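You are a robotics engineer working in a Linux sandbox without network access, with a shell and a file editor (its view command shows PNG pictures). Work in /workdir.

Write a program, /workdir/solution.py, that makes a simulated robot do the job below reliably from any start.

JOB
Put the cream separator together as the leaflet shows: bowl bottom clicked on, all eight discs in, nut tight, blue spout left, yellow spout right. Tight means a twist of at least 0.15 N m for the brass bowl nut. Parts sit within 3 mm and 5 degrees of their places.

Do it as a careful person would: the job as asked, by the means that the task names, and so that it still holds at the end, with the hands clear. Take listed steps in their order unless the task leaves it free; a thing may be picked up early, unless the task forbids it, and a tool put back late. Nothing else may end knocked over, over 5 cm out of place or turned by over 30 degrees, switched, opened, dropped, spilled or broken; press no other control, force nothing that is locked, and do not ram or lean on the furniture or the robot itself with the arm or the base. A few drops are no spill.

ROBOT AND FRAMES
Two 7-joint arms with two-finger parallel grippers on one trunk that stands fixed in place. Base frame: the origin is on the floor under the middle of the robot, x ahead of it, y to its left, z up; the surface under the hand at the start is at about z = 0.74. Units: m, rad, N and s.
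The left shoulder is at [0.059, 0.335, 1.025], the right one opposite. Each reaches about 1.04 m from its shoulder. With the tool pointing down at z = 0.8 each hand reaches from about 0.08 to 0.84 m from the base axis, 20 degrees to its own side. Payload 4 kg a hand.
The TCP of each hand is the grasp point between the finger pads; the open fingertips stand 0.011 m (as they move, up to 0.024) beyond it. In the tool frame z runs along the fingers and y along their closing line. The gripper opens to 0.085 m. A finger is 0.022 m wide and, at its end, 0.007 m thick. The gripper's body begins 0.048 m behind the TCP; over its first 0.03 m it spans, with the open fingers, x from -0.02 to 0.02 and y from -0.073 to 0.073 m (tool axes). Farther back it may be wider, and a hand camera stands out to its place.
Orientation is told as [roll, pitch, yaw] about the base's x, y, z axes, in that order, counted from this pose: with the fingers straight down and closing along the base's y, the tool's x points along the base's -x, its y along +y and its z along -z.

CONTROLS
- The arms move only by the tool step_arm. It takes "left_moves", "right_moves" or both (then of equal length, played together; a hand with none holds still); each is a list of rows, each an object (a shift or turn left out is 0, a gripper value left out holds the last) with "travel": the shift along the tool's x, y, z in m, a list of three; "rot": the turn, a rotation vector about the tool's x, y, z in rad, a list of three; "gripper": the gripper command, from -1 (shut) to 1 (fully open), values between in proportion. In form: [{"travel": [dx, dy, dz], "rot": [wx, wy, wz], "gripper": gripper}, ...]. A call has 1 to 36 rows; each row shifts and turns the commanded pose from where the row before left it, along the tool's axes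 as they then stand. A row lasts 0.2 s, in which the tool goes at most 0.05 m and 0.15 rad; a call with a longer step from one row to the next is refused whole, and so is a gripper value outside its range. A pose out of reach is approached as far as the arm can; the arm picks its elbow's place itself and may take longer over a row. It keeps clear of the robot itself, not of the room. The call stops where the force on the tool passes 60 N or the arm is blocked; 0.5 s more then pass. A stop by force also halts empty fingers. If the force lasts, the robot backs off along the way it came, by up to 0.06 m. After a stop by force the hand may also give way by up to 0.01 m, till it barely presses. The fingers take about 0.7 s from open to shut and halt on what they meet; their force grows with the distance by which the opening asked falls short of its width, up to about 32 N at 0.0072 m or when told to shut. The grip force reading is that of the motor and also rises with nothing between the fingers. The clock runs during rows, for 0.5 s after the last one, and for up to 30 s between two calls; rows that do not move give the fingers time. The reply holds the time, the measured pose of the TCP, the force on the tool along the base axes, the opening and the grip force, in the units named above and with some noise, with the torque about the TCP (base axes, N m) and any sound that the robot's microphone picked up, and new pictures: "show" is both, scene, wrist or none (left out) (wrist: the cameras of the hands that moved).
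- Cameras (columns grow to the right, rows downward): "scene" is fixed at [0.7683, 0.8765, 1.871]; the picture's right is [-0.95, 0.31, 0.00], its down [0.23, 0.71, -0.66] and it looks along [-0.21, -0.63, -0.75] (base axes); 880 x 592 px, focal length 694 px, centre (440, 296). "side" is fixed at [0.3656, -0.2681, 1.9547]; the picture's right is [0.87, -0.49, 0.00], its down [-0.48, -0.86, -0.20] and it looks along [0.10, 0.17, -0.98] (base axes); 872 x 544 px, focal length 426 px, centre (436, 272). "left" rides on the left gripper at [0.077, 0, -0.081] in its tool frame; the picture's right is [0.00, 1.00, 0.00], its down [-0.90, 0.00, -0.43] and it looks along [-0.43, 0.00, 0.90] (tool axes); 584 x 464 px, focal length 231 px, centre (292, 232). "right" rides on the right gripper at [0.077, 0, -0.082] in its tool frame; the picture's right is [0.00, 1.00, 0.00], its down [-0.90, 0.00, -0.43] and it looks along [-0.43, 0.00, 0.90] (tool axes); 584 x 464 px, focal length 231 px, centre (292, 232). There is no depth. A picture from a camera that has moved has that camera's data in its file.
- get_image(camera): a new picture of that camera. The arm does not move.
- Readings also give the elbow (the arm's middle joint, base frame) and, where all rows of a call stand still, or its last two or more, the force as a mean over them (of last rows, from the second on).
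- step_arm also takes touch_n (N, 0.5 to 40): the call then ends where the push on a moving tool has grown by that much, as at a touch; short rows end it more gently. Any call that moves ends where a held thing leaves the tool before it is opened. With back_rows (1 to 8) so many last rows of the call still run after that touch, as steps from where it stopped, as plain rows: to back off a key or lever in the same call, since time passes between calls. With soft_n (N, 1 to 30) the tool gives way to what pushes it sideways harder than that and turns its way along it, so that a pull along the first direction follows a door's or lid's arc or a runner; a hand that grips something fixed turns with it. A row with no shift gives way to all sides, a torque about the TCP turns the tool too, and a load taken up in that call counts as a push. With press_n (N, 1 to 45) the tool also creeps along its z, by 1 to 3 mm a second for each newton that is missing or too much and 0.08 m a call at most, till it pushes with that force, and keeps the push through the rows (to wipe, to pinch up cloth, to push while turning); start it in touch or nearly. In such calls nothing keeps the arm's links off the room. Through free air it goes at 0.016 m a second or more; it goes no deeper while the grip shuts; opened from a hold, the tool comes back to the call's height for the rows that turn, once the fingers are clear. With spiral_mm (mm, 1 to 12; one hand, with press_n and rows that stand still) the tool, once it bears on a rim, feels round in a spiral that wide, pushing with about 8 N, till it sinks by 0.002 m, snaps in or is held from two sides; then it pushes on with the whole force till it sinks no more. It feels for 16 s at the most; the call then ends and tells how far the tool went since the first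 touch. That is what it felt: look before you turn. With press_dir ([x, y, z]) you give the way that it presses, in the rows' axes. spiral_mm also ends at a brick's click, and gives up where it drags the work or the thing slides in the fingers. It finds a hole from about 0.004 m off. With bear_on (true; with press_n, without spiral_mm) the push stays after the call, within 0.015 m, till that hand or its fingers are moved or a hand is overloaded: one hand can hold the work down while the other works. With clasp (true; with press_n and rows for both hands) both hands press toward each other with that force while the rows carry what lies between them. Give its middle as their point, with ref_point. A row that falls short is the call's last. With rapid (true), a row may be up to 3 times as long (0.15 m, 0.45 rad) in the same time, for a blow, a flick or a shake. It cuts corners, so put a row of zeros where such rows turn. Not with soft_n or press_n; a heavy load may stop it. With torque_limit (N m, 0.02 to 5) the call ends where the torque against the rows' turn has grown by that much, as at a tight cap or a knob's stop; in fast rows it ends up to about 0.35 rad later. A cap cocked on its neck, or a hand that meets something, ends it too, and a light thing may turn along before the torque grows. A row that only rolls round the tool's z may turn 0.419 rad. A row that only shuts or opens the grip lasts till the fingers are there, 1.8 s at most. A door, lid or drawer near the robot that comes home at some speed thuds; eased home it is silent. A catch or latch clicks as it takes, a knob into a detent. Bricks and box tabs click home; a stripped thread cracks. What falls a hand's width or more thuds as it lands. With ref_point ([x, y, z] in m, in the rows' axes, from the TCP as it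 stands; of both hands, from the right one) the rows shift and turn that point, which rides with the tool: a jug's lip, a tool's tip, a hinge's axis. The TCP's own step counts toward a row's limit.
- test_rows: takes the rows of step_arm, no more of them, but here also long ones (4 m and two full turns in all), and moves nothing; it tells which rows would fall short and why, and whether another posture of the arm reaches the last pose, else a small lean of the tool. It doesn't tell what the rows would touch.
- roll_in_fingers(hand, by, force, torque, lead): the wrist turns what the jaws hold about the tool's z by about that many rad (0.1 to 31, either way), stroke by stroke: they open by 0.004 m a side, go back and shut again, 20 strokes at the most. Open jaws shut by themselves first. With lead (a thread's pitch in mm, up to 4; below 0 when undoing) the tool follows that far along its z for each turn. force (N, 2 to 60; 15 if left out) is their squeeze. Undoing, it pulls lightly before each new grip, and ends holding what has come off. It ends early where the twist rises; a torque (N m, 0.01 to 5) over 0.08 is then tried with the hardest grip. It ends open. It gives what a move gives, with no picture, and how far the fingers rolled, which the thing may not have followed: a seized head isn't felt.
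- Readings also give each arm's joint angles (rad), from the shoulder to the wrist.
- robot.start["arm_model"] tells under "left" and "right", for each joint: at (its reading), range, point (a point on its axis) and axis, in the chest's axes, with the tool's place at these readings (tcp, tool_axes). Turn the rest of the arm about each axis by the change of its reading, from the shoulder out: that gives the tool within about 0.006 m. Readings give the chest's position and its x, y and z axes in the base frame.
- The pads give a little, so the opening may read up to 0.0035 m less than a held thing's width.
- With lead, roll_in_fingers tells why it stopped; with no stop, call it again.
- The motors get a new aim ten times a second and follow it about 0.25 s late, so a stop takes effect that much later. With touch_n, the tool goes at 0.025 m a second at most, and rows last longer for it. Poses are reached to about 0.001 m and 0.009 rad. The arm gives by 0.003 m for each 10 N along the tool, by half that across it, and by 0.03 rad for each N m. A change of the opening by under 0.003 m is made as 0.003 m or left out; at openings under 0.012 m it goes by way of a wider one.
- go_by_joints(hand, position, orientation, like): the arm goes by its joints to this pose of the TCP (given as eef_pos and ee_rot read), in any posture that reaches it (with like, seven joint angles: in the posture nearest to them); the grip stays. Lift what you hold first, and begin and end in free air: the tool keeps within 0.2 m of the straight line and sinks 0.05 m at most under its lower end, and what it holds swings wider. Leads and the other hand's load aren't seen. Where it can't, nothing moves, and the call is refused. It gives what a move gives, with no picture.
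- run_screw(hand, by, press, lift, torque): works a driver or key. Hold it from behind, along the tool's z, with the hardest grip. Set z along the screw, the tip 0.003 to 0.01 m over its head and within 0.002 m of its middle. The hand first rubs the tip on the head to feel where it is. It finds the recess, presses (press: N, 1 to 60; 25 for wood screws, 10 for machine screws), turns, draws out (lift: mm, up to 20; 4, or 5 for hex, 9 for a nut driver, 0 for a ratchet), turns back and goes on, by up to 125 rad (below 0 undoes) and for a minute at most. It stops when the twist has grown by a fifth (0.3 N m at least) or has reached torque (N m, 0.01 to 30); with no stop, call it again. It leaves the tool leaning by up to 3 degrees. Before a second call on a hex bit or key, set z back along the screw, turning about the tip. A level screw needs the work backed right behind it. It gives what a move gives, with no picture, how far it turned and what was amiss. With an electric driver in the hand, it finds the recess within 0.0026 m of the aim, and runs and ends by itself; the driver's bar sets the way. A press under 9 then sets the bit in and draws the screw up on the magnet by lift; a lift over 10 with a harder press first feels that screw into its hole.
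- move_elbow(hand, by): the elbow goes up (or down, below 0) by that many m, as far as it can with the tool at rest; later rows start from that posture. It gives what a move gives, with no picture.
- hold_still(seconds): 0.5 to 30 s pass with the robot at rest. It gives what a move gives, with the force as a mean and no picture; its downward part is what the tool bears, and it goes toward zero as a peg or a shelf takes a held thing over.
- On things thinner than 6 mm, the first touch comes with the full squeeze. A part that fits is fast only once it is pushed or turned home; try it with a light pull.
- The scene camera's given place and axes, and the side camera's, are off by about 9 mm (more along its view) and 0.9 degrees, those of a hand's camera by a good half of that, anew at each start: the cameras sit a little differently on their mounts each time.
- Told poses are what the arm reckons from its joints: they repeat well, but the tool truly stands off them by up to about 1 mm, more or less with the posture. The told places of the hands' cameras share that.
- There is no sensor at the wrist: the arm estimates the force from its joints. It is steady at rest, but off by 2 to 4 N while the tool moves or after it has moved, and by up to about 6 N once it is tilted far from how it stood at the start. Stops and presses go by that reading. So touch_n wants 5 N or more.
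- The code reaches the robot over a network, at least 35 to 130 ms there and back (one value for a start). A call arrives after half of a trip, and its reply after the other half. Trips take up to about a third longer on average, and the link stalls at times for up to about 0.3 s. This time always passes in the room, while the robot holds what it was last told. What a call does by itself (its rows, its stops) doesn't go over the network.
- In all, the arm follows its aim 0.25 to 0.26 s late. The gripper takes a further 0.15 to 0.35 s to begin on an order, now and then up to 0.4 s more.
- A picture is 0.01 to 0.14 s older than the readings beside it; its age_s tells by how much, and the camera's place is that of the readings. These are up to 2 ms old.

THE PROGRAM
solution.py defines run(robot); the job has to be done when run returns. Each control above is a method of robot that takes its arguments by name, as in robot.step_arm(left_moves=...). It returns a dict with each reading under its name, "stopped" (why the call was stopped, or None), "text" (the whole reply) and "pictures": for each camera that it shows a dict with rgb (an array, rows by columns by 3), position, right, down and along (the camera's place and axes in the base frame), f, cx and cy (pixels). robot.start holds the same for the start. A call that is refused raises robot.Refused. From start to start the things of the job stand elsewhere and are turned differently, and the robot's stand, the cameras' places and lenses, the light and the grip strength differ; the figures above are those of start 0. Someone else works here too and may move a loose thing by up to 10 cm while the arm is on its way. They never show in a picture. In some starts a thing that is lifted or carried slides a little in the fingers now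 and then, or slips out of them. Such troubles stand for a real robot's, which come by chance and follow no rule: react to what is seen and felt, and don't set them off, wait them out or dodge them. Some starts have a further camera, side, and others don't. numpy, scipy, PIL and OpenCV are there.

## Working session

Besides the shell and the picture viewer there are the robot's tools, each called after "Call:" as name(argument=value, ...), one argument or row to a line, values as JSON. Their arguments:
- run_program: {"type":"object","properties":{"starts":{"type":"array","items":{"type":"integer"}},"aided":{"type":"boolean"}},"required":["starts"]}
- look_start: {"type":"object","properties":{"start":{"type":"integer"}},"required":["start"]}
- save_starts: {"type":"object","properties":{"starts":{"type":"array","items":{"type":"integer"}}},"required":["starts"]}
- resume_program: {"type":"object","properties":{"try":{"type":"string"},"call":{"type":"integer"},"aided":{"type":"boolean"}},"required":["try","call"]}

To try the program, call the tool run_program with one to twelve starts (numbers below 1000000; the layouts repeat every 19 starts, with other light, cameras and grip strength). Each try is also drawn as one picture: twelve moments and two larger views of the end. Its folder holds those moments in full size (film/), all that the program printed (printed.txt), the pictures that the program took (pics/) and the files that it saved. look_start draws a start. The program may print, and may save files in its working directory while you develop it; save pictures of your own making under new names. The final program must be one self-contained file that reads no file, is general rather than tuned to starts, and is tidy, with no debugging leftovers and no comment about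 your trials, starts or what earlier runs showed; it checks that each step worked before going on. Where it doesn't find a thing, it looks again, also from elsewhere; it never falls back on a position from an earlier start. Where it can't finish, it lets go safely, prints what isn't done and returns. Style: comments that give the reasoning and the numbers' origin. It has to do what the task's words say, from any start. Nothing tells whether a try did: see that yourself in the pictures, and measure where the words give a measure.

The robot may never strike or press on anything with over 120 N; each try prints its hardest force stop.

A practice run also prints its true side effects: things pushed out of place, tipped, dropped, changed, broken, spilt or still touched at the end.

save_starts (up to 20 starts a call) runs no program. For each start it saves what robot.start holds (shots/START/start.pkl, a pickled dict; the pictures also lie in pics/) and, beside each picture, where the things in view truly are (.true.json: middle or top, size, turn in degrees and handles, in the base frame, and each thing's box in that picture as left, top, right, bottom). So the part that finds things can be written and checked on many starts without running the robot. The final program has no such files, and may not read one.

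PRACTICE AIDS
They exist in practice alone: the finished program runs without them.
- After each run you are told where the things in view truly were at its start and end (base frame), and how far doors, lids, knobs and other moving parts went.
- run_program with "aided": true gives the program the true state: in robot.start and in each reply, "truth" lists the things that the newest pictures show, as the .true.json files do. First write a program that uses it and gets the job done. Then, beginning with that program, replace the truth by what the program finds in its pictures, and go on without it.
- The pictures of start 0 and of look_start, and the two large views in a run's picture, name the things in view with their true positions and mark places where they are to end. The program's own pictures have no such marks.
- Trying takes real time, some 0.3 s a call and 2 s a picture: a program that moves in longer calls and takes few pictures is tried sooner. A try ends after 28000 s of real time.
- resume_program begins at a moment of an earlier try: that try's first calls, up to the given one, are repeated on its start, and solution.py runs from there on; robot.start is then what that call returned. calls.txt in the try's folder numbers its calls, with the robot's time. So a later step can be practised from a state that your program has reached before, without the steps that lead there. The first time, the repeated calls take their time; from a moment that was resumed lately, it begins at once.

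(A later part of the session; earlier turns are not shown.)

```bash
cd /workdir; cat src/5_arms.py; cat src/1_geometry.py
```

```text
# ---------------------------------------------------------------------------------------------
# Arms
# ---------------------------------------------------------------------------------------------

DOWN = np.diag([1.0, -1.0, -1.0, 1.0])  # the tool with its fingers down and its camera ahead
TOLD_ZERO = np.diag([-1.0, 1.0, -1.0])  # the tool's axes at roll, pitch and yaw 0
UPPER_ARM, FOREARM, WRIST_TO_TCP = 0.4208, 0.3143, 0.3095  # from the robot's arm model


def posture(origin, facing, lean=0.0):
    """A tool pose whose camera stands out toward the bearing "facing"; a lean puts it on top."""
    return frame(origin=origin) @ spin(facing) @ pitch(-lean) @ DOWN


def lean_and_facing(pose):
    lean = swing(-UP, axis(pose))
    return lean, heading(turn(-lean) @ pose)


def raised(pose, height):
    return shift(z=height) @ pose


def rows_between(poses):
    return [{"travel": place(step).tolist(), "rot": rotation_vector(step).tolist()}
            for step in inverse(poses[:-1]) @ poses[1:]]


@lru_cache(None)
def hand_skin(opening):
    """Points over the hand up to the wrist, and what share of a margin each needs: fingertips none."""
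    points = [(x, *(corner + share * side)) for half, section in finger_pieces(opening)
              for corner, side in zip(section, np.roll(section, -1, 0) - section)
              for share in np.arange(0, 1, 1 / np.ceil(norm(side) / (7 * MM)))
              for x in np.linspace(-half, half, 4)]
    body = Turned([(0, 0), (47, 0), (47, 290), (0, 290)], shift(z=-362 * MM))
    knuckles = Block((28, 124 + 0.15 * opening / MM, 34), shift(z=-83 * MM))
    camera = Block((80, 56, 95), shift(72 * MM, 0, -112 * MM))
    palm = lattice(spread(20 * MM, 10 * MM), spread(20 * MM, 10 * MM), [-48 * MM])
    points = np.vstack([points, palm] + [moved(solid.pose, solid.skin(20 * MM)) for solid in (body, knuckles, camera)])
    return points, ramp(points[:, 2], -30 * MM, -72 * MM)


class Hand:
    """One arm with its gripper and camera."""

    def __init__(self, robot, readings, side):
        self.robot, self.readings, self.side = robot, readings, side
        self.sign = 1 if side == "left" else -1
        self.shoulder = np.array([0.06, 0.332 * self.sign, 1.0248])
        self.home = posture((0.33, 0.52 * self.sign, 1.10), 0.0)  # clear of the other arm's work
        self.camera = self.brown = None  # the camera's told place on the tool; its table colour
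        self.mount = np.eye(4)  # how the camera truly sits, from its told place
        self.load = self.grip = self.taken_at = None  # the thing in the fingers, how they have it, from where
        self.heard = ""  # the sounds during this hand's moves
        self.pose = self.measured  # where the tool is aimed

    def reading(self, name):
        return np.array(self.readings[f"{self.side}_{name}"])

    @property
    def measured(self):
        axes = Rotation.from_euler("xyz", self.reading("ee_rot")).as_matrix() @ TOLD_ZERO
        return frame(axes, self.reading("eef_pos"))

    @property
    def opening(self):
        return float(self.reading("opening"))

    @property
    def twisted(self):
        """Whether the shoulder or the wrist has flipped over, as each may when it passes through
        its straight position. The wrist tells that only while the fingers point down."""
        joints = abs(self.reading("joint angles"))
        return joints[0] > 1.9 or joints[2] > 1.6 or (joints[4] > 1.5 and tilt(self.pose @ DOWN) < 35 * DEG)

    def shut_on(self, grip):
        """Whether the opening fits the grip. The pads give, so it may read 3.5 mm less."""
        return max(grip.width - 3.6 * MM, 0.5 * MM) < self.opening < grip.width + 4 * MM

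    def wrist(self, poses):
        """Where the wrist is, from the shoulder."""
        return place(poses) - WRIST_TO_TCP * axis(poses) - self.shoulder

    def bearing(self, pose):
        return np.arctan2(*self.wrist(pose)[1::-1])

    def strain(self, poses):
        """How awkward each pose is for the arm with its elbow up: 0 at ease, infinite past a limit."""
        wrist = self.wrist(poses)
        stretch, outward = norm(wrist)[..., None], unit(wrist)
        along = (UPPER_ARM ** 2 - FOREARM ** 2 + stretch ** 2) / (2 * stretch)
        upward = unit(UP - outward * outward[..., 2:])
        elbow = along * outward + np.sqrt(np.maximum(UPPER_ARM ** 2 - along ** 2, 0)) * upward
        bend = np.arccos(np.clip((unit(wrist - elbow) * axis(poses)).sum(-1), -1, 1))
        facing = np.arctan2(poses[..., 1, 0] + poses[..., 0, 1], poses[..., 0, 0] - poses[..., 1, 1])
        twist = wrap(facing - np.arctan2(wrist[..., 1], wrist[..., 0]))
        # The joints allow a stretch of 0.243 to 0.735 m, a bend of 2.04 and a twist of 3.05 rad.
        shares = np.array([ramp(stretch[..., 0], 0.66, 0.722), ramp(stretch[..., 0], 0.34, 0.255),
                           ramp(bend, 1.7, 2.0), ramp(abs(twist), 0.5, 2.7),
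                           ramp(norm((wrist + self.shoulder)[..., :2]), 0.36, 0.2)])
        return np.where(shares.max(0) < 1, (shares ** 2).sum(0), np.inf)

    def reaches(self, poses):
        """Whether the poses come within the arm's limits and stay there."""
        within = np.isfinite(self.strain(poses))
        return within[within.argmax():].all()

    def path(self, goals, step=0.04, start=None):
        """The poses, a row apart, from the start through the goals; the last joint isn't overwound."""
        poses = [self.pose if start is None else start]
        lean, facing = lean_and_facing(poses[0])
        twist = wrap(facing - self.bearing(poses[0]))
        if start is None and abs(twist) > 2.4:  # only the joint tells which way round it is wound
            wound = -self.sign * self.reading("joint angles")[6]
            twist = wound + wrap(twist - wound)
        facing = self.bearing(poses[0]) + twist
        for goal in goals:
            new_lean, new_facing = lean_and_facing(goal)
            spun = wrap(new_facing - facing)
            if abs(spun) > 0.3:
                spun = self.bearing(goal) + wrap(new_facing - self.bearing(goal)) - facing
            origin, travel = place(poses[-1]), place(goal) - place(poses[-1])
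            count = int(max(norm(travel) / step, (norm(new_lean - lean) + abs(spun)) / 0.14)) + 1
            shares = np.arange(1, count + 1)[:, None] / count
            poses += list(frame(origin=origin + shares * travel) @ turn(lean + shares * (new_lean - lean))
                          @ spin(facing + shares[:, 0] * spun) @ DOWN)
            lean, facing = new_lean, facing + spun
        return np.array(poses)

    def note(self, reply, aim=None):
        """Take in a reply, and give the reason for its stop.

        The arm hunts round its aim by half a millimetre. So the aim is reckoned from the rows,
        and gives way to the reading only as far as the two differ by more than that.
        """
        self.readings.update(reply)
        self.pose = self.measured
        if aim is not None and not reply["stopped"]:
            gap = place(aim) - place(self.pose)
            self.pose = shift(*gap * 0.75 * ramp(norm(gap), 3 * MM, MM)) @ self.pose
        self.heard += "".join(line for line in reply["text"].split("\n") if line.startswith("heard"))
        if self.load is not None:
            self.load.pose = self.pose @ inverse(self.grip.pose)
        return reply["stopped"] or ""

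    def call(self, control, aim=None, **arguments):
        try:
            return self.note(getattr(self.robot, control)(**arguments), aim)
        except self.robot.Refused as refusal:
            raise Trouble(f"{control} was refused: {refusal}") from None

    def step(self, rows, **options):
        aim = self.pose
        for row in rows:
            aim = aim @ motion(np.r_[row.get("travel", (0, 0, 0)), row.get("rot", (0, 0, 0))])
        stop = self.call("step_arm", aim, **{self.side + "_moves": rows}, **options)
        if "left the tool" in stop or (stop and not options):
            raise Trouble(stop)
        return stop

    def glide(self, *goals, step=0.04, **options):
        """Go through the goals; with touch_n, tell whether something was met on the way."""
        for _ in range(2):  # after a push, the arm's give makes the first go end short
            rows, poses = [], self.path(goals, step)
            for row, pose in zip(rows_between(poses), poses[1:]):
                # The arm lags, and without a still row it would cut the corner at a goal.
                rows += [row, {}] if any(np.allclose(pose, goal) for goal in goals) else [row]
            for first in range(0, len(rows), 36):
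                stop = self.step(rows[first:first + 36], **options)
                if "as was asked" in stop:
                    return True
                if stop:
                    raise Trouble(stop)
            if norm(place(self.pose) - place(goals[-1])) < 5 * MM:
                return False
            goals = goals[-1:]
        raise Trouble(f"the {self.side} arm fell short")

    def hit(self, goal):
        """Go to a near goal, and take out what is left of the way."""
        for _ in range(3):
            self.glide(goal, step=0.02)
            error = inverse(goal) @ self.pose
            if norm(place(error)) < 0.3 * MM and norm(rotation_vector(error)) < 0.3 * DEG:
                break

    def can_follow(self, goals):
        poses = self.path(goals)
        poses = poses[np.unique(np.linspace(0, len(poses) - 1, 37).round().astype(int))]
        try:
            return "fall short" not in self.robot.test_rows(**{self.side + "_moves": rows_between(poses)})["text"]
        except self.robot.Refused:
            return False

    def set_jaws(self, opening):
        if abs(opening - self.opening) > 2 * MM or not opening:
            self.step([{"gripper": float(np.clip(opening / 0.0425 - 1, -1, 1))}])

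    def unfold(self):
        """Go home by the joints, into the posture with the elbow up that strain() reckons with."""
        angles = [-0.61, 0.04, 0.0, 1.65, 0.0, 1.46, 0.61]
        try:
            self.call("go_by_joints", hand=self.side, position=place(self.home).tolist(),
                      orientation=[0.0, 0.0, np.pi], like=angles)
        except Trouble:
            self.glide(self.home)

    def look(self):
        return View(self.robot.get_image(camera=self.side)["pictures"][self.side], self)


"""Put the cream separator together in the order of its leaflet.

The hand cameras find each part by laying the outlines of its measured shape over the pictures.
A small planner picks the hand and the grip, by way of a stop on the table where no one grip
serves both ends. Every part is looked at before it is gripped, in the fingers, and in its seat.

Lengths are in m unless a table says mm. A pose is a 4 x 4 matrix; a part's frame has its origin
in the middle of its foot and z along its axis.
"""
from copy import copy
from dataclasses import dataclass, replace
from functools import cached_property, lru_cache
from itertools import islice, product

import cv2
import numpy as np
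from scipy.ndimage import maximum_filter
from scipy.spatial.transform import Rotation

TABLE = 0.74  # height of the table's top, from the job's description
MM = 0.001
DEG = np.pi / 180
UP = np.array([0.0, 0.0, 1.0])


class Trouble(Exception):
    """A step did not go as expected; the text says what was seen or felt."""


# ---------------------------------------------------------------------------------------------
# Poses
# ---------------------------------------------------------------------------------------------

def norm(v):
    return np.linalg.norm(v, axis=-1)


def unit(v):
    return v / np.maximum(norm(v)[..., None], 1e-12)


def wrap(angle):
    return (angle + np.pi) % (2 * np.pi) - np.pi


def frame(axes=np.eye(3), origin=(0, 0, 0)):
    pose = np.zeros(np.broadcast_shapes(np.shape(axes)[:-2], np.shape(origin)[:-1]) + (4, 4))
    pose[..., :3, :3], pose[..., :3, 3], pose[..., 3, 3] = axes, origin, 1
    return pose


def shift(x=0.0, y=0.0, z=0.0):
    return frame(origin=np.stack(np.broadcast_arrays(x, y, z), -1))


def turn(rotation_vector):
    shape = np.shape(rotation_vector)[:-1]
    axes = Rotation.from_rotvec(np.reshape(rotation_vector, (-1, 3))).as_matrix()
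    return frame(axes.reshape(shape + (3, 3)))


def spin(angle):
    return turn(np.multiply.outer(angle, UP))


def pitch(angle):
    return turn(np.multiply.outer(angle, [0.0, 1.0, 0.0]))


def inverse(pose):
    return np.linalg.inv(pose)


def place(pose):
    return pose[..., :3, 3]


def axis(pose):
    return pose[..., :3, 2]


def moved(pose, points):
    """The points (n by 3) of a frame as seen from outside it, for one pose or an array of them."""
    return points @ np.swapaxes(pose[..., :3, :3], -1, -2) + pose[..., None, :3, 3]


def rotation_vector(pose):
    return Rotation.from_matrix(pose[:3, :3]).as_rotvec()


def swing(a, b):
    """The rotation vector of the shortest turn from direction a to direction b."""
    normal = np.cross(a, b)
    return unit(normal) * np.arctan2(norm(normal), a @ b)


def tilt(pose):
    return np.arccos(np.clip(pose[..., 2, 2], -1, 1))


def heading(pose):
    return np.arctan2(pose[1, 0], pose[0, 0])


def motion(step):
    """The pose for a shift (three numbers) and a rotation vector (three more)."""
    return frame(origin=step[..., :3]) @ turn(step[..., 3:])


def lattice(*ranges):
    """All combinations of the values, one to a row."""
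    return np.stack(np.meshgrid(*ranges, indexing="ij"), -1).reshape(-1, len(ranges))


def batches(rows):
    """The rows, a few hundred at a time, which keeps the arrays of a search small."""
    return np.array_split(rows, 1 + len(rows) // 300)


def spread(reach, step):
    """Values a step apart from -reach to reach, 0 among them."""
    count = int(round(reach / step))
    return np.arange(-count, count + 1) * step
```

```bash
cd /workdir; cat src/2_shapes.py; python dev/off.py '030*'
```

```text
# ---------------------------------------------------------------------------------------------
# Shapes
# ---------------------------------------------------------------------------------------------

class Turned:
    """A solid of revolution, given by the corners (radius, height; mm) of its section."""

    CELL, BORDER = 0.5 * MM, 80 * MM  # of the table of distances

    def __init__(self, corners, pose=np.eye(4)):
        self.pose = pose
        self.corners = np.array(corners) * MM
        self.sides = np.roll(self.corners, -1, 0) - self.corners
        bends = (unit(self.sides) * unit(np.roll(self.sides, 1, 0))).sum(1)
        self.rims = self.corners[(self.corners[:, 0] > 0) & (bends < np.cos(25 * DEG))]
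        size = np.round((self.corners.max(0) + [self.BORDER, 2 * self.BORDER]) / self.CELL).astype(int)
        outside = np.ones(size[::-1], np.uint8)
        outline = np.round((self.corners + [0, self.BORDER]) / self.CELL).astype(np.int32)
        cv2.fillPoly(outside, [outline], 0)
        self.distances = cv2.distanceTransform(outside, cv2.DIST_L2, 5) * self.CELL

    def distance(self, points):
        """How far the points are from the solid: 0 inside, and counted only up to BORDER."""
        rows = (points[..., 2] + self.BORDER) / self.CELL + 0.5
        columns = np.hypot(points[..., 0], points[..., 1]) / self.CELL + 0.5
        return self.distances[np.clip(rows, 0, self.distances.shape[0] - 1).astype(int),
                              np.clip(columns, 0, self.distances.shape[1] - 1).astype(int)]

    def skin(self, gap):
        """Points all over the surface, about a gap apart."""
        rings = [self.ring(*(corner + share * side), gap)[0]
                 for corner, side in zip(self.corners, self.sides) if corner[0] or side[0]
                 for share in np.arange(0, 1, 1 / np.ceil(norm(side) / gap))]
        return np.concatenate(rings)

    @staticmethod
    def ring(radius, height, gap):
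        angles = np.linspace(0, 2 * np.pi, int(2 * np.pi * radius / gap) + 3, endpoint=False)
        cos, sin, zero = np.cos(angles), np.sin(angles), np.zeros_like(angles)
        return np.c_[radius * cos, radius * sin, zero + height], np.c_[-sin, cos, zero]

    def lines(self, eye, gap):
        """Points and directions of the lines that an eye may see: the rims and the outlines."""
        found = [self.ring(radius, height, gap) for radius, height in self.rims]
        for (radius, height), (dr, dz) in zip(self.corners, self.sides):
            if abs(dz) < 4 * MM or not (radius or dr):
                continue
            # The outline of a cone runs where its normal is square to the line of sight.
            cosine = (radius + dr / dz * (eye[2] - height)) / max(np.hypot(*eye[:2]), 1e-6)
            if abs(cosine) >= 1:
                continue
            count = int(np.hypot(dr, dz) / gap) + 1
            shares = (np.arange(count)[:, None] + 0.5) / count
            for angle in np.arctan2(eye[1], eye[0]) + np.arccos(cosine) * np.array([-1, 1]):
                outward = np.array([np.cos(angle), np.sin(angle), 0])
                along = dr * outward + dz * UP
                found.append((radius * outward + height * UP + shares * along,
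                              np.tile(unit(along), (count, 1))))
        return [np.concatenate(each) for each in zip(*found)]

    def hides(self, points, eye):
        """Whether the solid lies between each point and the eye: a ray cuts each cone twice."""
        rays = unit(eye - points)
        (r0, z0), (dr, dz) = self.corners.T, self.sides.T
        start, ray = points[:, None], rays[:, None]
        offset, slope = dz * r0 + dr * (start[..., 2] - z0), dr * ray[..., 2]
        a = dz ** 2 * (ray[..., :2] ** 2).sum(-1) - slope ** 2
        b = dz ** 2 * (ray[..., :2] * start[..., :2]).sum(-1) - slope * offset
        c = dz ** 2 * (start[..., :2] ** 2).sum(-1) - offset ** 2
        root = np.sqrt(np.maximum(b * b - a * c, 0))
        hidden = np.zeros(len(points), bool)
        for far in (-b + root, -b - root):
            far = far / np.where(a == 0, 1e-30, a)
            cut = start + far[..., None] * ray
            r, z = np.hypot(cut[..., 0], cut[..., 1]) - r0, cut[..., 2] - z0
            share = (r * dr + z * dz) / (dr ** 2 + dz ** 2)
            on_side = (abs(share - 0.5) < 0.5) & (np.hypot(r - share * dr, z - share * dz) < 1e-5)
            hidden |= (on_side & (far > 0.3 * MM) & (far < norm(eye - points)[:, None])).any(1)
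        return hidden


class Block:
    """A box of a size (mm) round the origin of its pose."""

    def __init__(self, size, pose):
        self.pose = pose
        self.half = np.array(size) * MM / 2

    def distance(self, points):
        return norm(np.maximum(abs(points) - self.half, 0))

    def skin(self, gap):
        shares = lattice(*[np.linspace(-1, 1, int(2 * half / gap) + 2) for half in self.half])
        return shares[abs(shares).max(1) == 1] * self.half

    def lines(self, eye, gap):
        shares = lattice(*[np.linspace(-1, 1, int(2 * half / gap) + 2) for half in self.half])
        shares = shares[(abs(shares) == 1).sum(1) == 2]
        return shares * self.half, 1.0 * (abs(shares) < 1)

    def hides(self, points, eye):
        rays = eye - points + 1e-12
        ends = (np.array([-1, 1])[:, None, None] * (self.half - 0.1 * MM) - points) / rays
        return np.maximum(ends.min(0).max(1), 0) < np.minimum(ends.max(0).min(1), 1)


@dataclass(eq=False)
class Kind:
    """A sort of thing on the table."""

    name: str
    paint: str
    solids: list
    span: float = 0  # degrees of turn about its own axis that have to be told apart
    two_way: bool = False  # whether it is the same upside down

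    def __post_init__(self):
        self.skin = np.concatenate([moved(s.pose, s.skin(7 * MM)) for s in self.solids])
        self.height = self.skin[:, 2].max()
        self.radius = norm(self.skin[:, :2]).max()
        self.middle = UP * self.height / 2
        self.bound = norm(self.skin - self.middle).max()

    def above_table(self, pose):
        return moved(pose, self.skin)[:, 2].min() > TABLE - MM

    def rests(self):
        """The poses in which it may lie over the table's origin: upright, then on those long sides
        of its section's hull that its weight falls within. A spout on its side rolls either way
        till its pipe meets the table."""
        poses = [shift(z=TABLE)]
        if isinstance(self.solids[-1], Turned):
            half, weight = self.solids[-1].corners, np.array([0, self.skin[:, 2].mean()])
            hull = cv2.convexHull(np.vstack([half, half * [-1, 1]]).astype(np.float32))[:, 0]
            for corner, side in zip(hull, np.roll(hull, -1, 0) - hull):
                angle = np.arctan2(side[1], side[0]) % (2 * np.pi)
                stable = norm(side) > 0.5 * self.bound and 0 < (weight - corner) @ side < side @ side
                if stable and 0 < angle < (179 if self.two_way else 181) * DEG:
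                    pose = shift(z=TABLE) @ pitch(angle) @ shift(-corner[0], 0, -corner[1])
                    roll = next(roll for roll in np.arange(180) * DEG if self.above_table(pose @ spin(roll)))
                    poses += [pose @ spin(each) for each in {roll, -roll}]
        return [shift(*-moved(pose, self.middle[None])[0, :2]) @ pose for pose in poses]


def pipe(start, end):
    """The pipe of a spout, between two points (radius, height; mm) on the part's x side."""
    run = np.subtract(end, start)
    pose = shift(start[0] * MM, 0, start[1] * MM) @ pitch(np.arctan2(*run))
    return Turned([(0, 0), (8.3, 0), (8.3, norm(run)), (0, norm(run))], pose)


# The sections were measured in close pictures of the parts, to about half a millimetre.
BASE = Kind("base", "green", [Turned([
    (0, 0), (70, 0), (70, 7), (62, 7), (58, 56), (54, 60), (45, 60), (45, 63), (43, 66.5), (4, 66.5),
    (4, 96), (0, 96)])])
BOTTOM = Kind("bowl bottom", "steel", [Turned([
    (4.7, 0), (40, 0), (40, 14), (38, 14), (38, 8), (25, 8), (11.5, 30), (7.8, 30), (7.8, 107),
    (5.5, 110), (4.7, 110)])])
RING = Kind("rubber ring", "red", [Turned([(32, 0), (37, 0), (37, 5), (32, 5)])], two_way=True)
DISC = Kind("disc", "steel", [Turned([
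    (29, 0), (31, 0), (16, 22), (12.8, 22), (12.8, 26), (8.5, 26), (8.5, 21), (15, 21)])])
TOP_DISC = Kind("top disc", "white", [Turned([
    (29, 0), (31, 0), (16, 22), (13, 22), (13, 36), (8.5, 36), (8.5, 21), (15, 21)])])
HOOD = Kind("hood", "steel", [Turned([
    (35, 0), (37, 0), (37, 50), (17, 79), (17, 88), (8.5, 88), (8.5, 82), (15, 79), (35, 50)])])
NUT = Kind("nut", "yellow", [Turned([
    (8.7, 0), (14.1, 0), (14.8, 0.7), (14.8, 9), (14.1, 9.7), (8.7, 9.7), (8.3, 9.3), (8.3, 0.4)])],
    two_way=True)
BLUE = Kind("blue spout", "blue", [pipe((57, 82.5), (111.5, 72)), Turned([
    (46, 0), (49, 0), (49, 68), (58, 68), (58, 92), (55, 92), (55, 71), (30, 71), (30, 89), (27, 89),
    (27, 68), (46, 68)])], span=360)
YELLOW = Kind("yellow spout", "yellow", [pipe((57, 22), (111.5, 12.5)), Turned([
    (52, 0), (54.5, 0), (54.5, 6), (58, 6), (58, 32), (55, 32), (55, 9), (21, 19), (21, 16), (52, 6)])],
    span=360)
CHAMBER = Kind("float chamber", "white", [Turned([
    (52, 0), (54.5, 0), (54.5, 6), (58, 6), (58, 40), (55, 40), (55, 12), (28.5, 12), (28.5, 21.5),
    (26, 21.5), (26, 12), (3.5, 12), (3.5, 6), (52, 6)])])
FLOAT = Kind("float", "red", [Turned([
    (0, 0), (22.8, 0), (24.8, 2), (24.8, 10), (22.8, 12), (7.8, 12), (7.8, 20), (6.8, 21), (0, 21)])])
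TANK = Kind("tank", "steel", [Turned([
    (52, 0), (54.5, 0), (54.5, 6), (58, 6), (68, 34), (69.5, 63.5), (71.5, 63.5), (71.5, 65.5),
    (67.5, 65.5), (66.5, 34), (56, 9), (11.5, 9), (11.5, 27), (6.5, 27), (6.5, 9), (0, 9), (0, 6),
    (52, 6)])])
PLUG = Kind("plug", "black", [Turned([
    (0, 0), (4.5, 0), (5.8, 2), (5.8, 61), (10.1, 61), (10.8, 61.7), (10.8, 78), (8.9, 80), (0, 80)])])
STAND = Kind("wooden stand", "wood", [Block((57, 57, 26), shift(z=13 * MM))], span=90)
REST = Kind("wooden rest", "wood", [Block((8, 60, 10), shift(x * MM, 0, 5 * MM)) for x in (-25, 25)]
            + [Block((42, 8, 4), shift(z=2 * MM))], span=180)
LEAFLET = Kind("leaflet", "white", [Block((297, 420, 2), pitch(-58 * DEG) @ shift(148.5 * MM))],
               span=60)  # it faces the reader


@dataclass(eq=False)
class Thing:
    """One thing, and where it is believed to be."""

    kind: Kind
    pose: np.ndarray
    fitted: bool = False  # whether it sits in its place on the separator
    propped: bool = False  # whether it leans on something rather than rests on the table
    strayed: bool = False  # whether it was lost, and may have fallen over

    @property
    def lies(self):
        return 20 * DEG < tilt(self.pose) < 160 * DEG

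    @property
    def aimed(self):
        """Whether a turn about the vertical changes how it looks."""
        return self.kind.span > 0 or self.lies

    @property
    def middle(self):
        return moved(self.pose, self.kind.middle[None])[0]

    @property
    def skin(self):
        return moved(self.pose, self.kind.skin)

    def footprint(self):
        return cv2.convexHull(self.skin[:, :2].astype(np.float32))

    def overlaps(self, other):
        """Whether the two claim the same spot of the table. Things may lie on the wooden ones,
        and stand under what is fitted on the base."""
        if (self.kind.paint == "wood") != (other.kind.paint == "wood") or other.fitted and other.kind is not BASE:
            return False
        if norm(self.middle - other.middle) > self.kind.bound + other.kind.bound:
            return False
        prints = [thing.footprint() / MM for thing in (self, other)]
        return cv2.intersectConvexConvex(*prints)[0] > 0.35 * min(map(cv2.contourArea, prints))

    def solids(self):
        return [(solid, self.pose @ solid.pose) for solid in self.kind.solids]

    def distance(self, points):
        return np.min([solid.distance(moved(inverse(pose), points))
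                       for solid, pose in self.solids()], 0)

    def hides(self, points, eye):
        hidden = np.zeros(len(points), bool)
        rays = unit(eye - points)
        near = norm(np.cross(self.middle - points, rays)) < self.kind.bound
        for solid, pose in self.solids() if near.any() else ():
            local = moved(inverse(pose), np.vstack([points[near], eye]))
            hidden[near] |= solid.hides(local[:-1], local[-1])
        return hidden

    def lines(self, eye, gap):
        """Points and directions along the thing's edges and outlines, hidden ones among them."""
        found = []
        for solid, pose in self.solids():
            points, directions = solid.lines(moved(inverse(pose), eye[None])[0], gap)
            found.append((moved(pose, points), directions @ pose[:3, :3].T))
        return [np.concatenate(each) for each in zip(*found)]


def without(things, *some):
    return [other for other in things if other not in some]


def as_one(things):
    """The things joined into one, in the frame of the first."""
    solids = []
    for solid, pose in (pair for thing in things for pair in thing.solids()):
        solids.append(copy(solid))
        solids[-1].pose = inverse(things[0].pose) @ pose
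    return Thing(Kind("several things", "", solids), things[0].pose)


start106  e [1. 0.9]>[-1. -1.1] w [0.1 1.8]>[ 0.4 -0.1] cham [-1.  0.4]>[ 1. -0.6] floa [1. 0.4]>[ 1. -0.6] tank [ 1. -0.6]>[2. 0.4]
start107  e [-0.6 1.5]>[ 1.4 -0.5] w [1.8 1.5]>[0.8 0.5] cham [1.4 1. ]>[ 0.4 -0. ] floa [ 0.4 -0. ]>[ 0.4 -0. ] tank [ 0.4 -1. ]>[ 0.4 -1. ]
start108  e [-1.1 -0.5]>[-0.6 -1.5] w [-2.9 2. ]>[-0.6 -0.5] cham [ 1.4 -1. ]>[-0.6 0. ] floa [-0.6 -2. ]>[-1.6 -1. ] tank [ 0.4 -1. ]>[-1.6 0. ]
start109  e [-0.1 -1.8]>[-1.1 -1.8] w [-1.1 -0.8]>[-1.1 -0.8] cham [-1.1 -1.3]>[4.9 0.8] floa [-1.1 -2.3]>[ 2.9 -0.3] tank [-2.1 -1.3]>[-6.1 -5.3]
start110  e [ 0.8 -0.4]>[-0.2 -0.4] w [0.7 0.6]>[-0.3 -0.4] cham [0.8 0.1]>[-2.2 -0.9] floa [-0.2 0.1]>[-2.2 -0.9] tank [-2.2 0.1]>[-1.2 0.1]
start111  e [ 0.9 -0.5]>[ 0.9 -0.5] w [0.9 0.5]>[1.9 0.5] cham [ 1.9 -0. ]>[ 1.9 -0. ] floa [ 0.9 -0. ]>[ 0.9 -0. ] tank [0.9 1. ]>[0.9 1. ]
start112  e [-0.8 -0.4]>[ 0.7 -0.4] w [ 0.2 -0.4]>[ 0.2 -0.4] cham [-0.3 1.1]>[-1.3 1.1] floa [-1.3 1.1]>[-1.3 1.1] tank [-1.3 2.1]>[-0.3 1.1]
start113  e [-0.1 -1.5]>[1.9 0.5] w [1.9 1.5]>[1.9 1.5] cham [0.9 1. ]>[0.9 1. ] floa [0.9 1. ]>[0.9 1. ] tank [0.9 1. ]>[-0.1 -0. ]
start115  e [-2.3 0.2]>[0.8 0.2] w [-0.7 0.2]>[0.2 0.2] cham [1.7 0.7]>[-0.3 -1.3] floa [-0.3 -1.3]>[-0.3 -1.3] tank [-0.3 -1.3]>[-0.3 -2.3]
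start118  e [-0.2 -0.3]>[-0.7 -0.3] w [-1.5 -0.6]>[-0.7 0.7] cham [0.8 0.2]>[-0.2 0.2] floa [0.8 0.2]>[ 0.8 -0.8] tank [-0.2 -0.8]>[-0.2 -0.8]
numpy/_core/fromnumeric.py:3860: RuntimeWarning: Mean of empty slice.
  return _methods._mean(a, axis=axis, dtype=dtype,
numpy/_core/_methods.py:144: RuntimeWarning: invalid value encountered in scalar divide
  ret = ret.dtype.type(ret / rcount)
numpy/_core/_methods.py:222: RuntimeWarning: Degrees of freedom <= 0 for slice
  ret = _var(a, axis=axis, dtype=dtype, out=out, ddof=ddof,
numpy/_core/_methods.py:180: RuntimeWarning: invalid value encountered in divide
  arrmean = um.true_divide(arrmean, div, out=arrmean,
numpy/_core/_methods.py:214: RuntimeWarning: invalid value encountered in scalar divide
  ret = ret.dtype.type(ret / rcount)
```

```bash
cd /workdir; cat src/3_vision.py src/4_search.py
```

```text
# ---------------------------------------------------------------------------------------------
# Seeing
# ---------------------------------------------------------------------------------------------

TRUST = 0.25  # weight of an edge point that is a pixel off; low, as neighbours share their errors
FEW = 20  # points added to each count, which discounts the fit of what is barely in view


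def finger_reach(opening):
    """How far the fingertips stand beyond the TCP. They swing on links 57 mm long."""
    return (24.3 - 57.15) * MM + np.sqrt((57.15 * MM) ** 2 - (opening / 2 - 5 * MM) ** 2)


def finger_pieces(opening):
    """The convex pieces of the gripper: half their width along x, and their section in y and z."""
    gap, tip = opening / 2 / MM, finger_reach(opening) / MM
    pad = [(gap, tip), (gap + 7, tip), (gap + 13, tip - 38), (gap, tip - 38)]
    heel = [(gap + 2, tip - 38), (gap + 14, tip - 36), (gap + 31, tip - 47), (gap + 29, tip - 56),
            (gap + 2, tip - 48)]
    inner_link = [(gap + 2, tip - 43), (gap + 12, tip - 39), (20, -72), (7, -72)]
    outer_link = [(gap + 32, tip - 48), (gap + 20, tip - 48), (30, -72), (gap / 2 + 50, -72)]
    palm = [(0, -60), (25, -60), (38, -72), (0, -72)]
    return [(half * MM, np.array(section) * [side * MM, MM]) for side in (-1, 1) for half, section
            in ((11, pad), (14, heel), (20, inner_link), (14, outer_link), (27, palm))]


def ramp(value, none, full):
    return np.clip((value - none) / (full - none), 0, 1)


def paints(red, blue, light):
    """How well colours fit each paint, from 0 to 1.

    The arguments are the logarithms of red to green, blue to green and brightness, less the same
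    of the brown table top; that takes out the camera's cast and the light. The ramps lie between
    the ranges that were measured on the things and on the top.
    """
    grey = ramp(blue - red, 0.1, 0.22) * ramp(red, -0.45, -0.3)
    return {"table": ramp(np.hypot(red, blue), 0.12, 0.07) * ramp(abs(light), 0.9, 0.6),
            "steel": grey * ramp(light, -1.1, -0.7),
            "white": grey * ramp(light, 0.1, 0.55),
            "red": ramp(red, 0.12, 0.3) * ramp(blue, -0.5, -0.3),
            "blue": ramp(blue, 0.3, 0.45) * ramp(red, -0.25, -0.4),
            "yellow": ramp(blue, -0.1, -0.25) * ramp(red, 0.25, 0.12),
            "green": ramp(red, -0.3, -0.5) * ramp(blue, 0.3, 0.15),
            "wood": ramp(light, 0.3, 0.55) * ramp(blue, 0.12, 0.04) * ramp(red, 0.15, 0.05),
            "black": grey * ramp(light, -0.2, -0.55)}


PAINTS = {name: number for number, name in enumerate(paints(0, 0, 0))}


class View:
    """A picture of a hand's camera, made ready for finding things."""

    def __init__(self, picture, hand):
        axes = np.c_[picture["right"], picture["down"], picture["along"]]
        self.told = frame(Rotation.from_matrix(axes).as_matrix(), picture["position"])
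        if hand.camera is None:
            hand.camera = inverse(hand.measured) @ self.told
        self.hand, self.tool, self.opening = hand, self.told @ inverse(hand.camera), hand.opening
        self.focal = picture["f"]
        self.centre = np.array([picture["cx"], picture["cy"]]) - 0.5  # counted in pixels' middles
        self.size = np.array(picture["rgb"].shape[1::-1])

        image = cv2.GaussianBlur(np.float32(picture["rgb"]), (0, 0), 0.7)
        dx, dy = (cv2.Sobel(image, cv2.CV_32F, *way, scale=1 / 8) for way in ((1, 0), (0, 1)))
        # The doubled angle of each edge, as a vector whose length is near 1 where it is distinct.
        doubled = np.dstack([(dx * dx - dy * dy).sum(2), (2 * dx * dy).sum(2)]) \
            / ((dx * dx + dy * dy).sum(2, keepdims=True) + 6 ** 2)
        self.sharp, self.soft = np.float16(doubled), np.float16(cv2.GaussianBlur(doubled, (0, 0), 2))
        self.image = np.uint8(image + 0.5)
        self.mask_fingers()

    @cached_property
    def paints(self):
        """How well each pixel fits each paint, from 0 to 255."""
        logs = np.log(np.float32(np.dstack([self.image, self.image.mean(2)])) + 6)
        tones = np.dstack([logs[..., 0] - logs[..., 1], logs[..., 2] - logs[..., 1], logs[..., 3]])
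        # In front of the robot, most of what is seen is the table's top.
        pixels, _ = self.project(lattice(np.arange(0.42, 0.75, 0.01), spread(0.5, 0.01), [TABLE]))
        pixels = pixels[self.read(self.free, pixels)]
        if self.hand.brown is None or len(pixels) > 300:
            self.hand.brown = np.median(self.read(tones, pixels), 0)
        tones -= self.hand.brown
        # Its sheen changes slowly over the picture, so each pixel is set against the top near it.
        top = np.float32(self.free & (abs(tones) < (0.1, 0.1, 0.5)).all(2))[..., None]
        sums = cv2.blur(np.dstack([tones * top, top]), (121, 121))
        tones -= sums[..., :3] / (sums[..., 3:] + 0.03)
        return np.dstack([np.uint8(255 * fit) for fit in paints(*np.moveaxis(tones, 2, 0)).values()])

    def mask_fingers(self):
        """Mark as free what shows the room rather than the gripper or the picture's border."""
        covered = np.zeros(self.size[::-1], np.uint8)
        for half, section in finger_pieces(self.opening):
            corners = np.array([(x, y, z) for x in (-half, half) for y, z in section])
            pixels, _ = self.project(moved(self.tool, corners))
            cv2.fillConvexPoly(covered, cv2.convexHull(pixels.round().astype(np.int32)), 1)
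        self.free = np.cumsum(cv2.dilate(covered, np.ones((7, 7))), 0) == 0  # the hand rises from below
        self.free[[0, 1, -2, -1]] = self.free[:, [0, 1, -2, -1]] = False

    @property
    def pose(self):
        return self.told @ self.hand.mount

    @property
    def eye(self):
        return place(self.pose)

    def project(self, points):
        local = (points - self.eye) @ self.pose[:3, :3]
        depth = np.maximum(local[..., 2], 5 * MM)
        return local[..., :2] / depth[..., None] * self.focal + self.centre, depth

    def read(self, image, pixels):
        index = np.clip(pixels + 0.5, 0, self.size - 1).astype(np.int32)
        return image.reshape(-1, *image.shape[2:]).take(index[..., 1] * self.size[0] + index[..., 0], 0)

    def visible(self, points, directions, things):
        """The points of lines that the things don't hide, and the lines' normals in the picture."""
        keep = self.read(self.free, self.project(points)[0])
        for thing in things:
            keep[keep] = ~thing.hides(points[keep], self.eye)
        points, directions = points[keep], directions[keep]
        along = unit(self.project(points + 0.1 * MM * directions)[0] - self.project(points)[0])
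        return points, along[:, ::-1] * [1, -1]

    def lines(self, thing, others=(), gap=4):
        """The thing's visible lines, a point every so many pixels."""
        gap = gap * norm(thing.middle - self.eye) / self.focal
        return self.visible(*thing.lines(self.eye, gap), [thing, *others])

    def agreement(self, pixels, normals, soft=False):
        """For each point, 1 on a distinct edge that runs its way, -1 across one, 0 on none."""
        (x, y), edges = np.float32(normals.T), self.read(self.soft if soft else self.sharp, pixels)
        return edges[..., 0] * (x * x - y * y) + edges[..., 1] * (2 * x * y)

    def slide(self, points, normals, reach):
        """As edges(), but all points move as one: no line can then be taken for its neighbour."""
        slides, pixels = lattice(spread(reach, 1), spread(reach, 1)), self.project(points)[0]
        scores = np.concatenate([self.agreement(pixels + some[:, None], normals).sum(1) for some in batches(slides)])
        distinct = scores.max() > 0.35 * (len(points) + FEW)
        return normals @ slides[scores.argmax()], np.full(len(points), float(distinct))

    def edges(self, points, normals, reach):
        """How far along each normal (pixels) the nearest distinct edge lies, and its weight."""
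        steps = spread(reach + 1, 0.25)
        pixels = (self.project(points)[0][:, None] + steps[:, None] * normals[:, None]).astype(np.float32)
        samples = cv2.remap(np.float32(self.image), pixels, None, cv2.INTER_CUBIC)
        slope, steps = norm(samples[:, 4:] - samples[:, :-4]), steps[3:-3]
        before, here, after = slope[:, :-2], slope[:, 1:-1], slope[:, 2:]
        merit = (here >= before) * (here > after) * here / (here + 20) * np.exp(-(steps / reach) ** 2)
        best = np.arange(len(points)), merit.argmax(1)
        bend = np.minimum(before[best] - 2 * here[best] + after[best], -1e-6)
        offset = steps[best[1]] + np.clip(0.125 * (before[best] - after[best]) / bend, -0.25, 0.25)
        return offset, (merit[best] > 0) * here[best] ** 2 / (here[best] ** 2 + 15 ** 2)

    def band(self, points, normals):
        """As edges(), but for the middle of a red band within 9 mm."""
        pixels, depths = self.project(points)
        steps = np.outer(self.focal / depths, spread(9 * MM, 0.25 * MM))
        pixels = pixels[:, None] + steps[..., None] * normals[:, None]
        red = self.read(self.paints, pixels)[..., PAINTS["red"]] / 255
        whole = self.read(self.free, pixels).all(1) & (red.mean(1) > 0.12)
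        return (red * steps).sum(1) / (red.sum(1) + 1e-6), 1.0 * whole

    def misses(self, thing, others, reach):
        """Points on the thing, their normals, how far along these they are seen, and how surely."""
        if thing.kind is RING:  # its edges lie too close together to be told apart
            points, directions = Turned.ring(*RING.solids[0].corners.mean(0), 2 * MM)
            points, directions = moved(thing.pose, points), directions @ thing.pose[:3, :3].T
            points, normals = self.visible(points, directions, others)
            return points, normals, *self.band(points, normals)
        points, normals = self.lines(thing, others)
        if len(points) < 8:
            return points, normals, np.zeros(len(points)), np.zeros(len(points))
        return points, normals, *(self.slide if reach > 3 else self.edges)(points, normals, reach)


def adjust(things, views, freedom, others=(), reaches=(3, 2, 1.5, 1.5), about=None, hand=None):
    """Move the things till their lines lie on the edges in the views (Gauss-Newton).

    freedom says how far a thing may be off, along and about the x, y and z of the frame "about";
    without one, those of the base, at the thing's middle. reaches tell for each round how many
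    pixels away an edge is sought. With a hand, the mount of its camera is found too.
    """
    spreads = np.r_[np.tile(freedom, len(things)), [4 * MM] * 3, [0.6 * DEG] * 3] + 1e-9
    if hand is None:
        spreads[-6:] = 1e-9
    total = np.zeros(len(spreads))
    pivots = [frame(origin=thing.middle) if about is None else about for thing in things]
    for reach in reaches:
        matrix, vector = np.diag(spreads ** -2), -total / spreads ** 2
        for (number, thing), view in product(enumerate(things), views):
            points, normals, offsets, weights = view.misses(thing, without(others, thing), reach)
            weights = TRUST * weights / (1 + (offsets / (0.35 * reach)) ** 2)
            pixels, depths = view.project(points)
            axes, pivot = view.pose[:3, :3], pivots[number]
            sway = (normals * (pixels - view.centre)).sum(1)
            slopes = np.c_[normals * view.focal, -sway] / depths[:, None] @ axes.T
            rows = np.c_[slopes @ pivot[:3, :3], np.cross(points - place(pivot), slopes) @ pivot[:3, :3],
                         -slopes @ axes, -np.cross(points - view.eye, slopes) @ axes]
            index = np.r_[6 * number:6 * number + 6, -6:0]
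            matrix[np.ix_(index, index)] += rows.T @ (rows * weights[:, None])
            vector[index] += rows.T @ (weights * offsets)
        step = spreads * np.linalg.solve(matrix * np.outer(spreads, spreads), vector * spreads)
        total += step
        for thing, pivot, own in zip(things, pivots, step.reshape(-1, 6)):
            thing.pose = pivot @ motion(own) @ inverse(pivot) @ thing.pose
        if hand is not None:
            hand.mount = hand.mount @ motion(step[-6:])


# ---------------------------------------------------------------------------------------------
# Finding
# ---------------------------------------------------------------------------------------------

FAINT = 0.25  # the least fit that bears out a belief
SURE = 0.42  # the least fit of a thing that counts as seen
PLAIN = 0.62  # and the fit from which there is no need to look further


def fits(thing, views, others, motions=np.eye(4)[None], soft=False):
    """How well the thing fits after each motion: about 0.7 where it is, under 0.4 where it is not."""
    total, count = np.zeros(len(motions)), FEW
    for view in views:
        points, normals = view.lines(thing, others, gap=max(4, thing.kind.bound / (12 * MM)))
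        for some in batches(np.arange(len(motions))):
            pixels, _ = view.project(moved(motions[some], points))
            total[some] += (view.agreement(pixels, normals, soft) * view.read(view.free, pixels)).sum(1)
        count += len(points)
    return total / count


def match(thing, views, others, motions=np.eye(4)[None], soft=False):
    """Leave the thing in the motion where it fits best, and tell how well."""
    scores = fits(thing, views, others, motions, soft)
    thing.pose = motions[scores.argmax()] @ thing.pose
    return scores.max()


def refit(thing, views, others, about, ranges, freedom):
    """Find the thing near its believed pose, and tell how well it fits.

    The ranges are shifts along and turns about the x, y and z of the frame "about". The believed
    pose and the best few of those are adjusted; the farther one ends, the better it has to fit.
    """
    motions = about @ motion(lattice(*ranges)) @ inverse(about)
    scores = fits(thing, views, others, motions, soft=True).reshape([len(each) for each in ranges])
    peaks = np.flatnonzero(scores == maximum_filter(scores, 3))
    trials = []
    for start in (np.eye(4), *motions[peaks[np.argsort(-scores.flat[peaks])[:6]]]):
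        trial = replace(thing, pose=start @ thing.pose)
        adjust([trial], views, freedom, others, (3 if trials else 5, 3, 2, 1.5, 1.5), about)
        fit = match(trial, views, others)
        doubt = 0.15 * ramp(norm(trial.skin - thing.skin).max(), 0.5 * MM, 5 * MM)
        trials.append((fit - doubt, fit, trial.pose))
    _, fit, thing.pose = max(trials, key=lambda trial: trial[0])
    return fit


def slides(thing, reach, step):
    """Motions over the table, with turns where they show."""
    x, y, arc = lattice(spread(reach, step), spread(reach, step), spread(reach * thing.aimed, step)).T
    return shift(x, y) @ shift(*thing.middle) @ spin(arc / thing.kind.bound) @ shift(*-thing.middle)


def fit_of(thing, views, others):
    """How well the thing fits where it is. A spout is first turned to where its pipe is seen,
    which is too small a share of the whole to be found with it; without the pipe it doesn't fit."""
    if thing.kind.span < 360:
        return match(thing, views, others)
    kind, trials = replace(thing.kind, solids=thing.kind.solids[:1]), []
    for pose in thing.pose @ spin(spread(30 if thing.fitted else 180, 6) * DEG):
        alone, turns = Thing(kind, pose), pose @ spin(spread(3, 1) * DEG) @ inverse(pose)
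        trials.append((match(alone, views, [replace(thing, pose=pose), *others], turns), alone.pose))
    fit, pose = max(trials, key=lambda pair: pair[0])
    if fit < (0.15 if thing.fitted else FAINT):  # in its seat, it is seen against its own colour
        return fit
    thing.pose = pose
    return match(thing, views, others)


def hanging(disc, views, others):
    """The first disc as it hangs with one edge on the ring, if it does. It then tilts about its neck,
    by so little that a free fit takes the ring's edge for its own; so both states are tried outright."""
    neck = disc.pose @ shift(z=24 * MM)
    tilted = raised(neck, 1.2 * MM) @ spin(np.arange(12) * 30 * DEG) @ pitch(4.7 * DEG) @ inverse(neck)
    trials = [replace(disc, pose=change @ disc.pose) for change in (np.eye(4), *tilted)]
    scores = np.array([np.mean([fits(trial, [view], others, slides(disc, 1.2 * MM, 0.3 * MM)).max() for view in views])
                       for trial in trials])
    return trials[scores.argmax()] if scores.max() > scores[0] + 0.015 else None


def settle(thing, views, others):
    """Fit the thing flat on the table, or propped on something where several views show that.
    Tell how well it fits."""
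    spin_freedom, others = 5 * DEG * thing.aimed, without(others, thing)
    adjust([thing], views, [3 * MM, 3 * MM, 0, 0, 0, spin_freedom], others)
    if len(views) > 1:
        free, flat = replace(thing, propped=True), match(thing, views, others)
        freedom = [3 * MM, 3 * MM, 5 * MM, 8 * DEG, 8 * DEG, spin_freedom]
        if flat < PLAIN and thing.kind.paint != "wood" and thing.kind is not LEAFLET:
            ranges = [spread(12 * MM, 4 * MM)] * 2 + [np.arange(-4, 29, 4) * MM] + [spread(36 * DEG, 9 * DEG)] * 2
            refit(free, views[:3], others, frame(origin=thing.middle), ranges + [[0]], freedom)
        adjust([free], views, freedom, others, (3, 3, 2, 1.5))
        better = thing.kind is RING or match(free, views, others) > flat + 0.05
        if thing.propped or (better and (free.skin - thing.skin)[:, 2].max() > 3.5 * MM):
            thing.pose, thing.propped = free.pose, True
    return fit_of(thing, views, others)


def locate(thing, views, others):
    """Settle the thing by close views, within a finger's width of where it is believed to be; one
    that has strayed, either way up. Tell how well it fits."""
    trials = [replace(thing)]
    if thing.strayed and not (thing.lies or thing.propped or thing.kind.two_way):
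        trials.append(replace(thing, pose=thing.pose @ shift(z=thing.kind.height) @ pitch(np.pi)))
    for trial in trials:
        if not trial.propped:
            match(trial, views, others, slides(trial, 9 * MM, 1.5 * MM), soft=True)
    fit, best = max(((settle(trial, views, others), trial) for trial in trials), key=lambda pair: pair[0])
    thing.pose, thing.propped = best.pose, best.propped
    return fit


def best_views(thing, views, count=5):
    """The views that show the most of the thing, and the largest."""
    def worth(view):
        pixels, depths = view.project(thing.skin[::5])
        return np.mean(view.read(view.free, pixels)) ** 2 / norm(thing.middle - view.eye)

    return [view for view in sorted(views, key=worth, reverse=True)[:count] if worth(view) > 0]


class Colours:
    """The paints that the views agree on in the space over the table, cell by cell."""

    CELL = 6 * MM

    def __init__(self, views):
        # The space spans what the arms reach, up to the top of the highest part.
        xs, ys, heights = (np.arange(*span, self.CELL) for span in ((0.1, 1.15), (-0.9, 0.9), (0, 0.115)))
        self.floor, layers = lattice(xs, ys, [TABLE]).reshape(len(xs), len(ys), 3), []
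        for height in heights:
            cells, total, weights = self.floor + height * UP, 0, 1e-6
            for view in views:
                pixels, _ = view.project(cells)
                weight = np.float32(view.read(view.free, pixels) / norm(cells - view.eye) ** 2)[..., None]
                total, weights = total + view.read(view.paints, pixels) * weight, weights + weight
            layers.append(np.uint8(total / weights))
        self.cells = np.moveaxis(np.array(layers), 3, 0).copy()

    def paint(self, name, layer=0):
        return self.cells[PAINTS[name], layer] / np.float32(255)

    def table(self):
        """The corners of the table's top: the rectangle round the largest brown patch."""
        brown = cv2.morphologyEx(np.uint8(self.paint("table") > 0.6), cv2.MORPH_OPEN, np.ones((3, 3)))
        _, labels, sizes, _ = cv2.connectedComponentsWithStats(brown)
        patch = self.floor[labels == 1 + sizes[1:, cv2.CC_STAT_AREA].argmax(), :2]
        return cv2.boxPoints(cv2.minAreaRect(patch.astype(np.float32)))

    def vote(self, kind, pose):
        """For each spot, how much of the kind's paint lies on it there, with bare table round it."""
        cells = np.round((moved(pose, kind.skin) - TABLE * UP) / self.CELL).astype(int)
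        cells = cells[cells[:, 2] < self.cells.shape[1]]
        size = abs(cells[:, :2]).max() + 4
        covered = np.zeros((2 * size + 1, 2 * size + 1), np.uint8)
        covered[cells[:, 0] + size, cells[:, 1] + size] = 1
        halo = np.float32(cv2.dilate(covered, np.ones((7, 7))) - cv2.dilate(covered, np.ones((3, 3))))
        sample = np.random.default_rng(0).permutation(cells)[:150]
        on = sum(np.roll(self.paint(kind.paint, max(z, 0)), (-x, -y), (0, 1)) for x, y, z in sample) / len(sample)
        return on * (0.2 + cv2.filter2D(self.paint("table"), -1, halo / halo.sum()))

    def guesses(self, kind, rest, table):
        """The poses on the table that the colours speak for, the likeliest first."""
        span = 360 if Thing(kind, rest).lies else kind.span
        poses = spin(spread(span / 2, 10) * DEG) @ rest
        votes = np.array([self.vote(kind, pose) for pose in poses])
        best = votes.max(0)
        peaks = np.argwhere((best == maximum_filter(best, 7)) & (best > 0.08))
        peaks = sorted(map(tuple, peaks), key=lambda cell: -best[cell])
        return [shift(*self.floor[cell][:2]) @ poses[votes[:, cell[0], cell[1]].argmax()]
                for cell in peaks if inside(table, self.floor[cell]) > -20 * MM]


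def inside(outline, point):
    """How far the point lies inside the outline; below 0 outside."""
    return cv2.pointPolygonTest(outline, (float(point[0]), float(point[1])), True)


def find(wanted, views, known, table, fallen=False):
    """Search the views for the wanted kinds beside the known things; strike those found off the list.

    The colours give guesses and the edges judge them. Each round takes the best ones, which
    leaves fewer false guesses for the next. Unless they may have fallen, things are taken to
    stand upright till the last round.
    """
    colours, found = Colours(views) if wanted else None, []
    for upright, least, tries in ((not fallen, 0.55, 4), (not fallen, 0.5, 8), (False, SURE, 12)):
        scored = []
        for kind in dict.fromkeys(wanted):
            for rest in kind.rests()[:1 if upright else None]:
                guesses = (Thing(kind, pose) for pose in colours.guesses(kind, rest, table))
                guesses = (guess for guess in guesses if not any(map(guess.overlaps, known + found)))
                for guess in islice(guesses, tries + 2 * wanted.count(kind)):
                    seen, step = best_views(guess, views), max(3 * MM, kind.bound / 40)
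                    for reach in (5 * step, 3 * step):
                        match(guess, seen[:3], known + found, slides(guess, reach, step), soft=True)
                    scored.append((match(guess, seen, known + found, slides(guess, step, step / 3)), guess))
        # From afar, a flat part looks much the same upside down; upright is likelier.
        for score, guess in sorted(scored, key=lambda pair: 0.04 * (tilt(pair[1].pose) > DEG) - pair[0]):
            if score > least and guess.kind in wanted and not any(map(guess.overlaps, known + found)):
                wanted.remove(guess.kind)
                found.append(guess)
    return found
```

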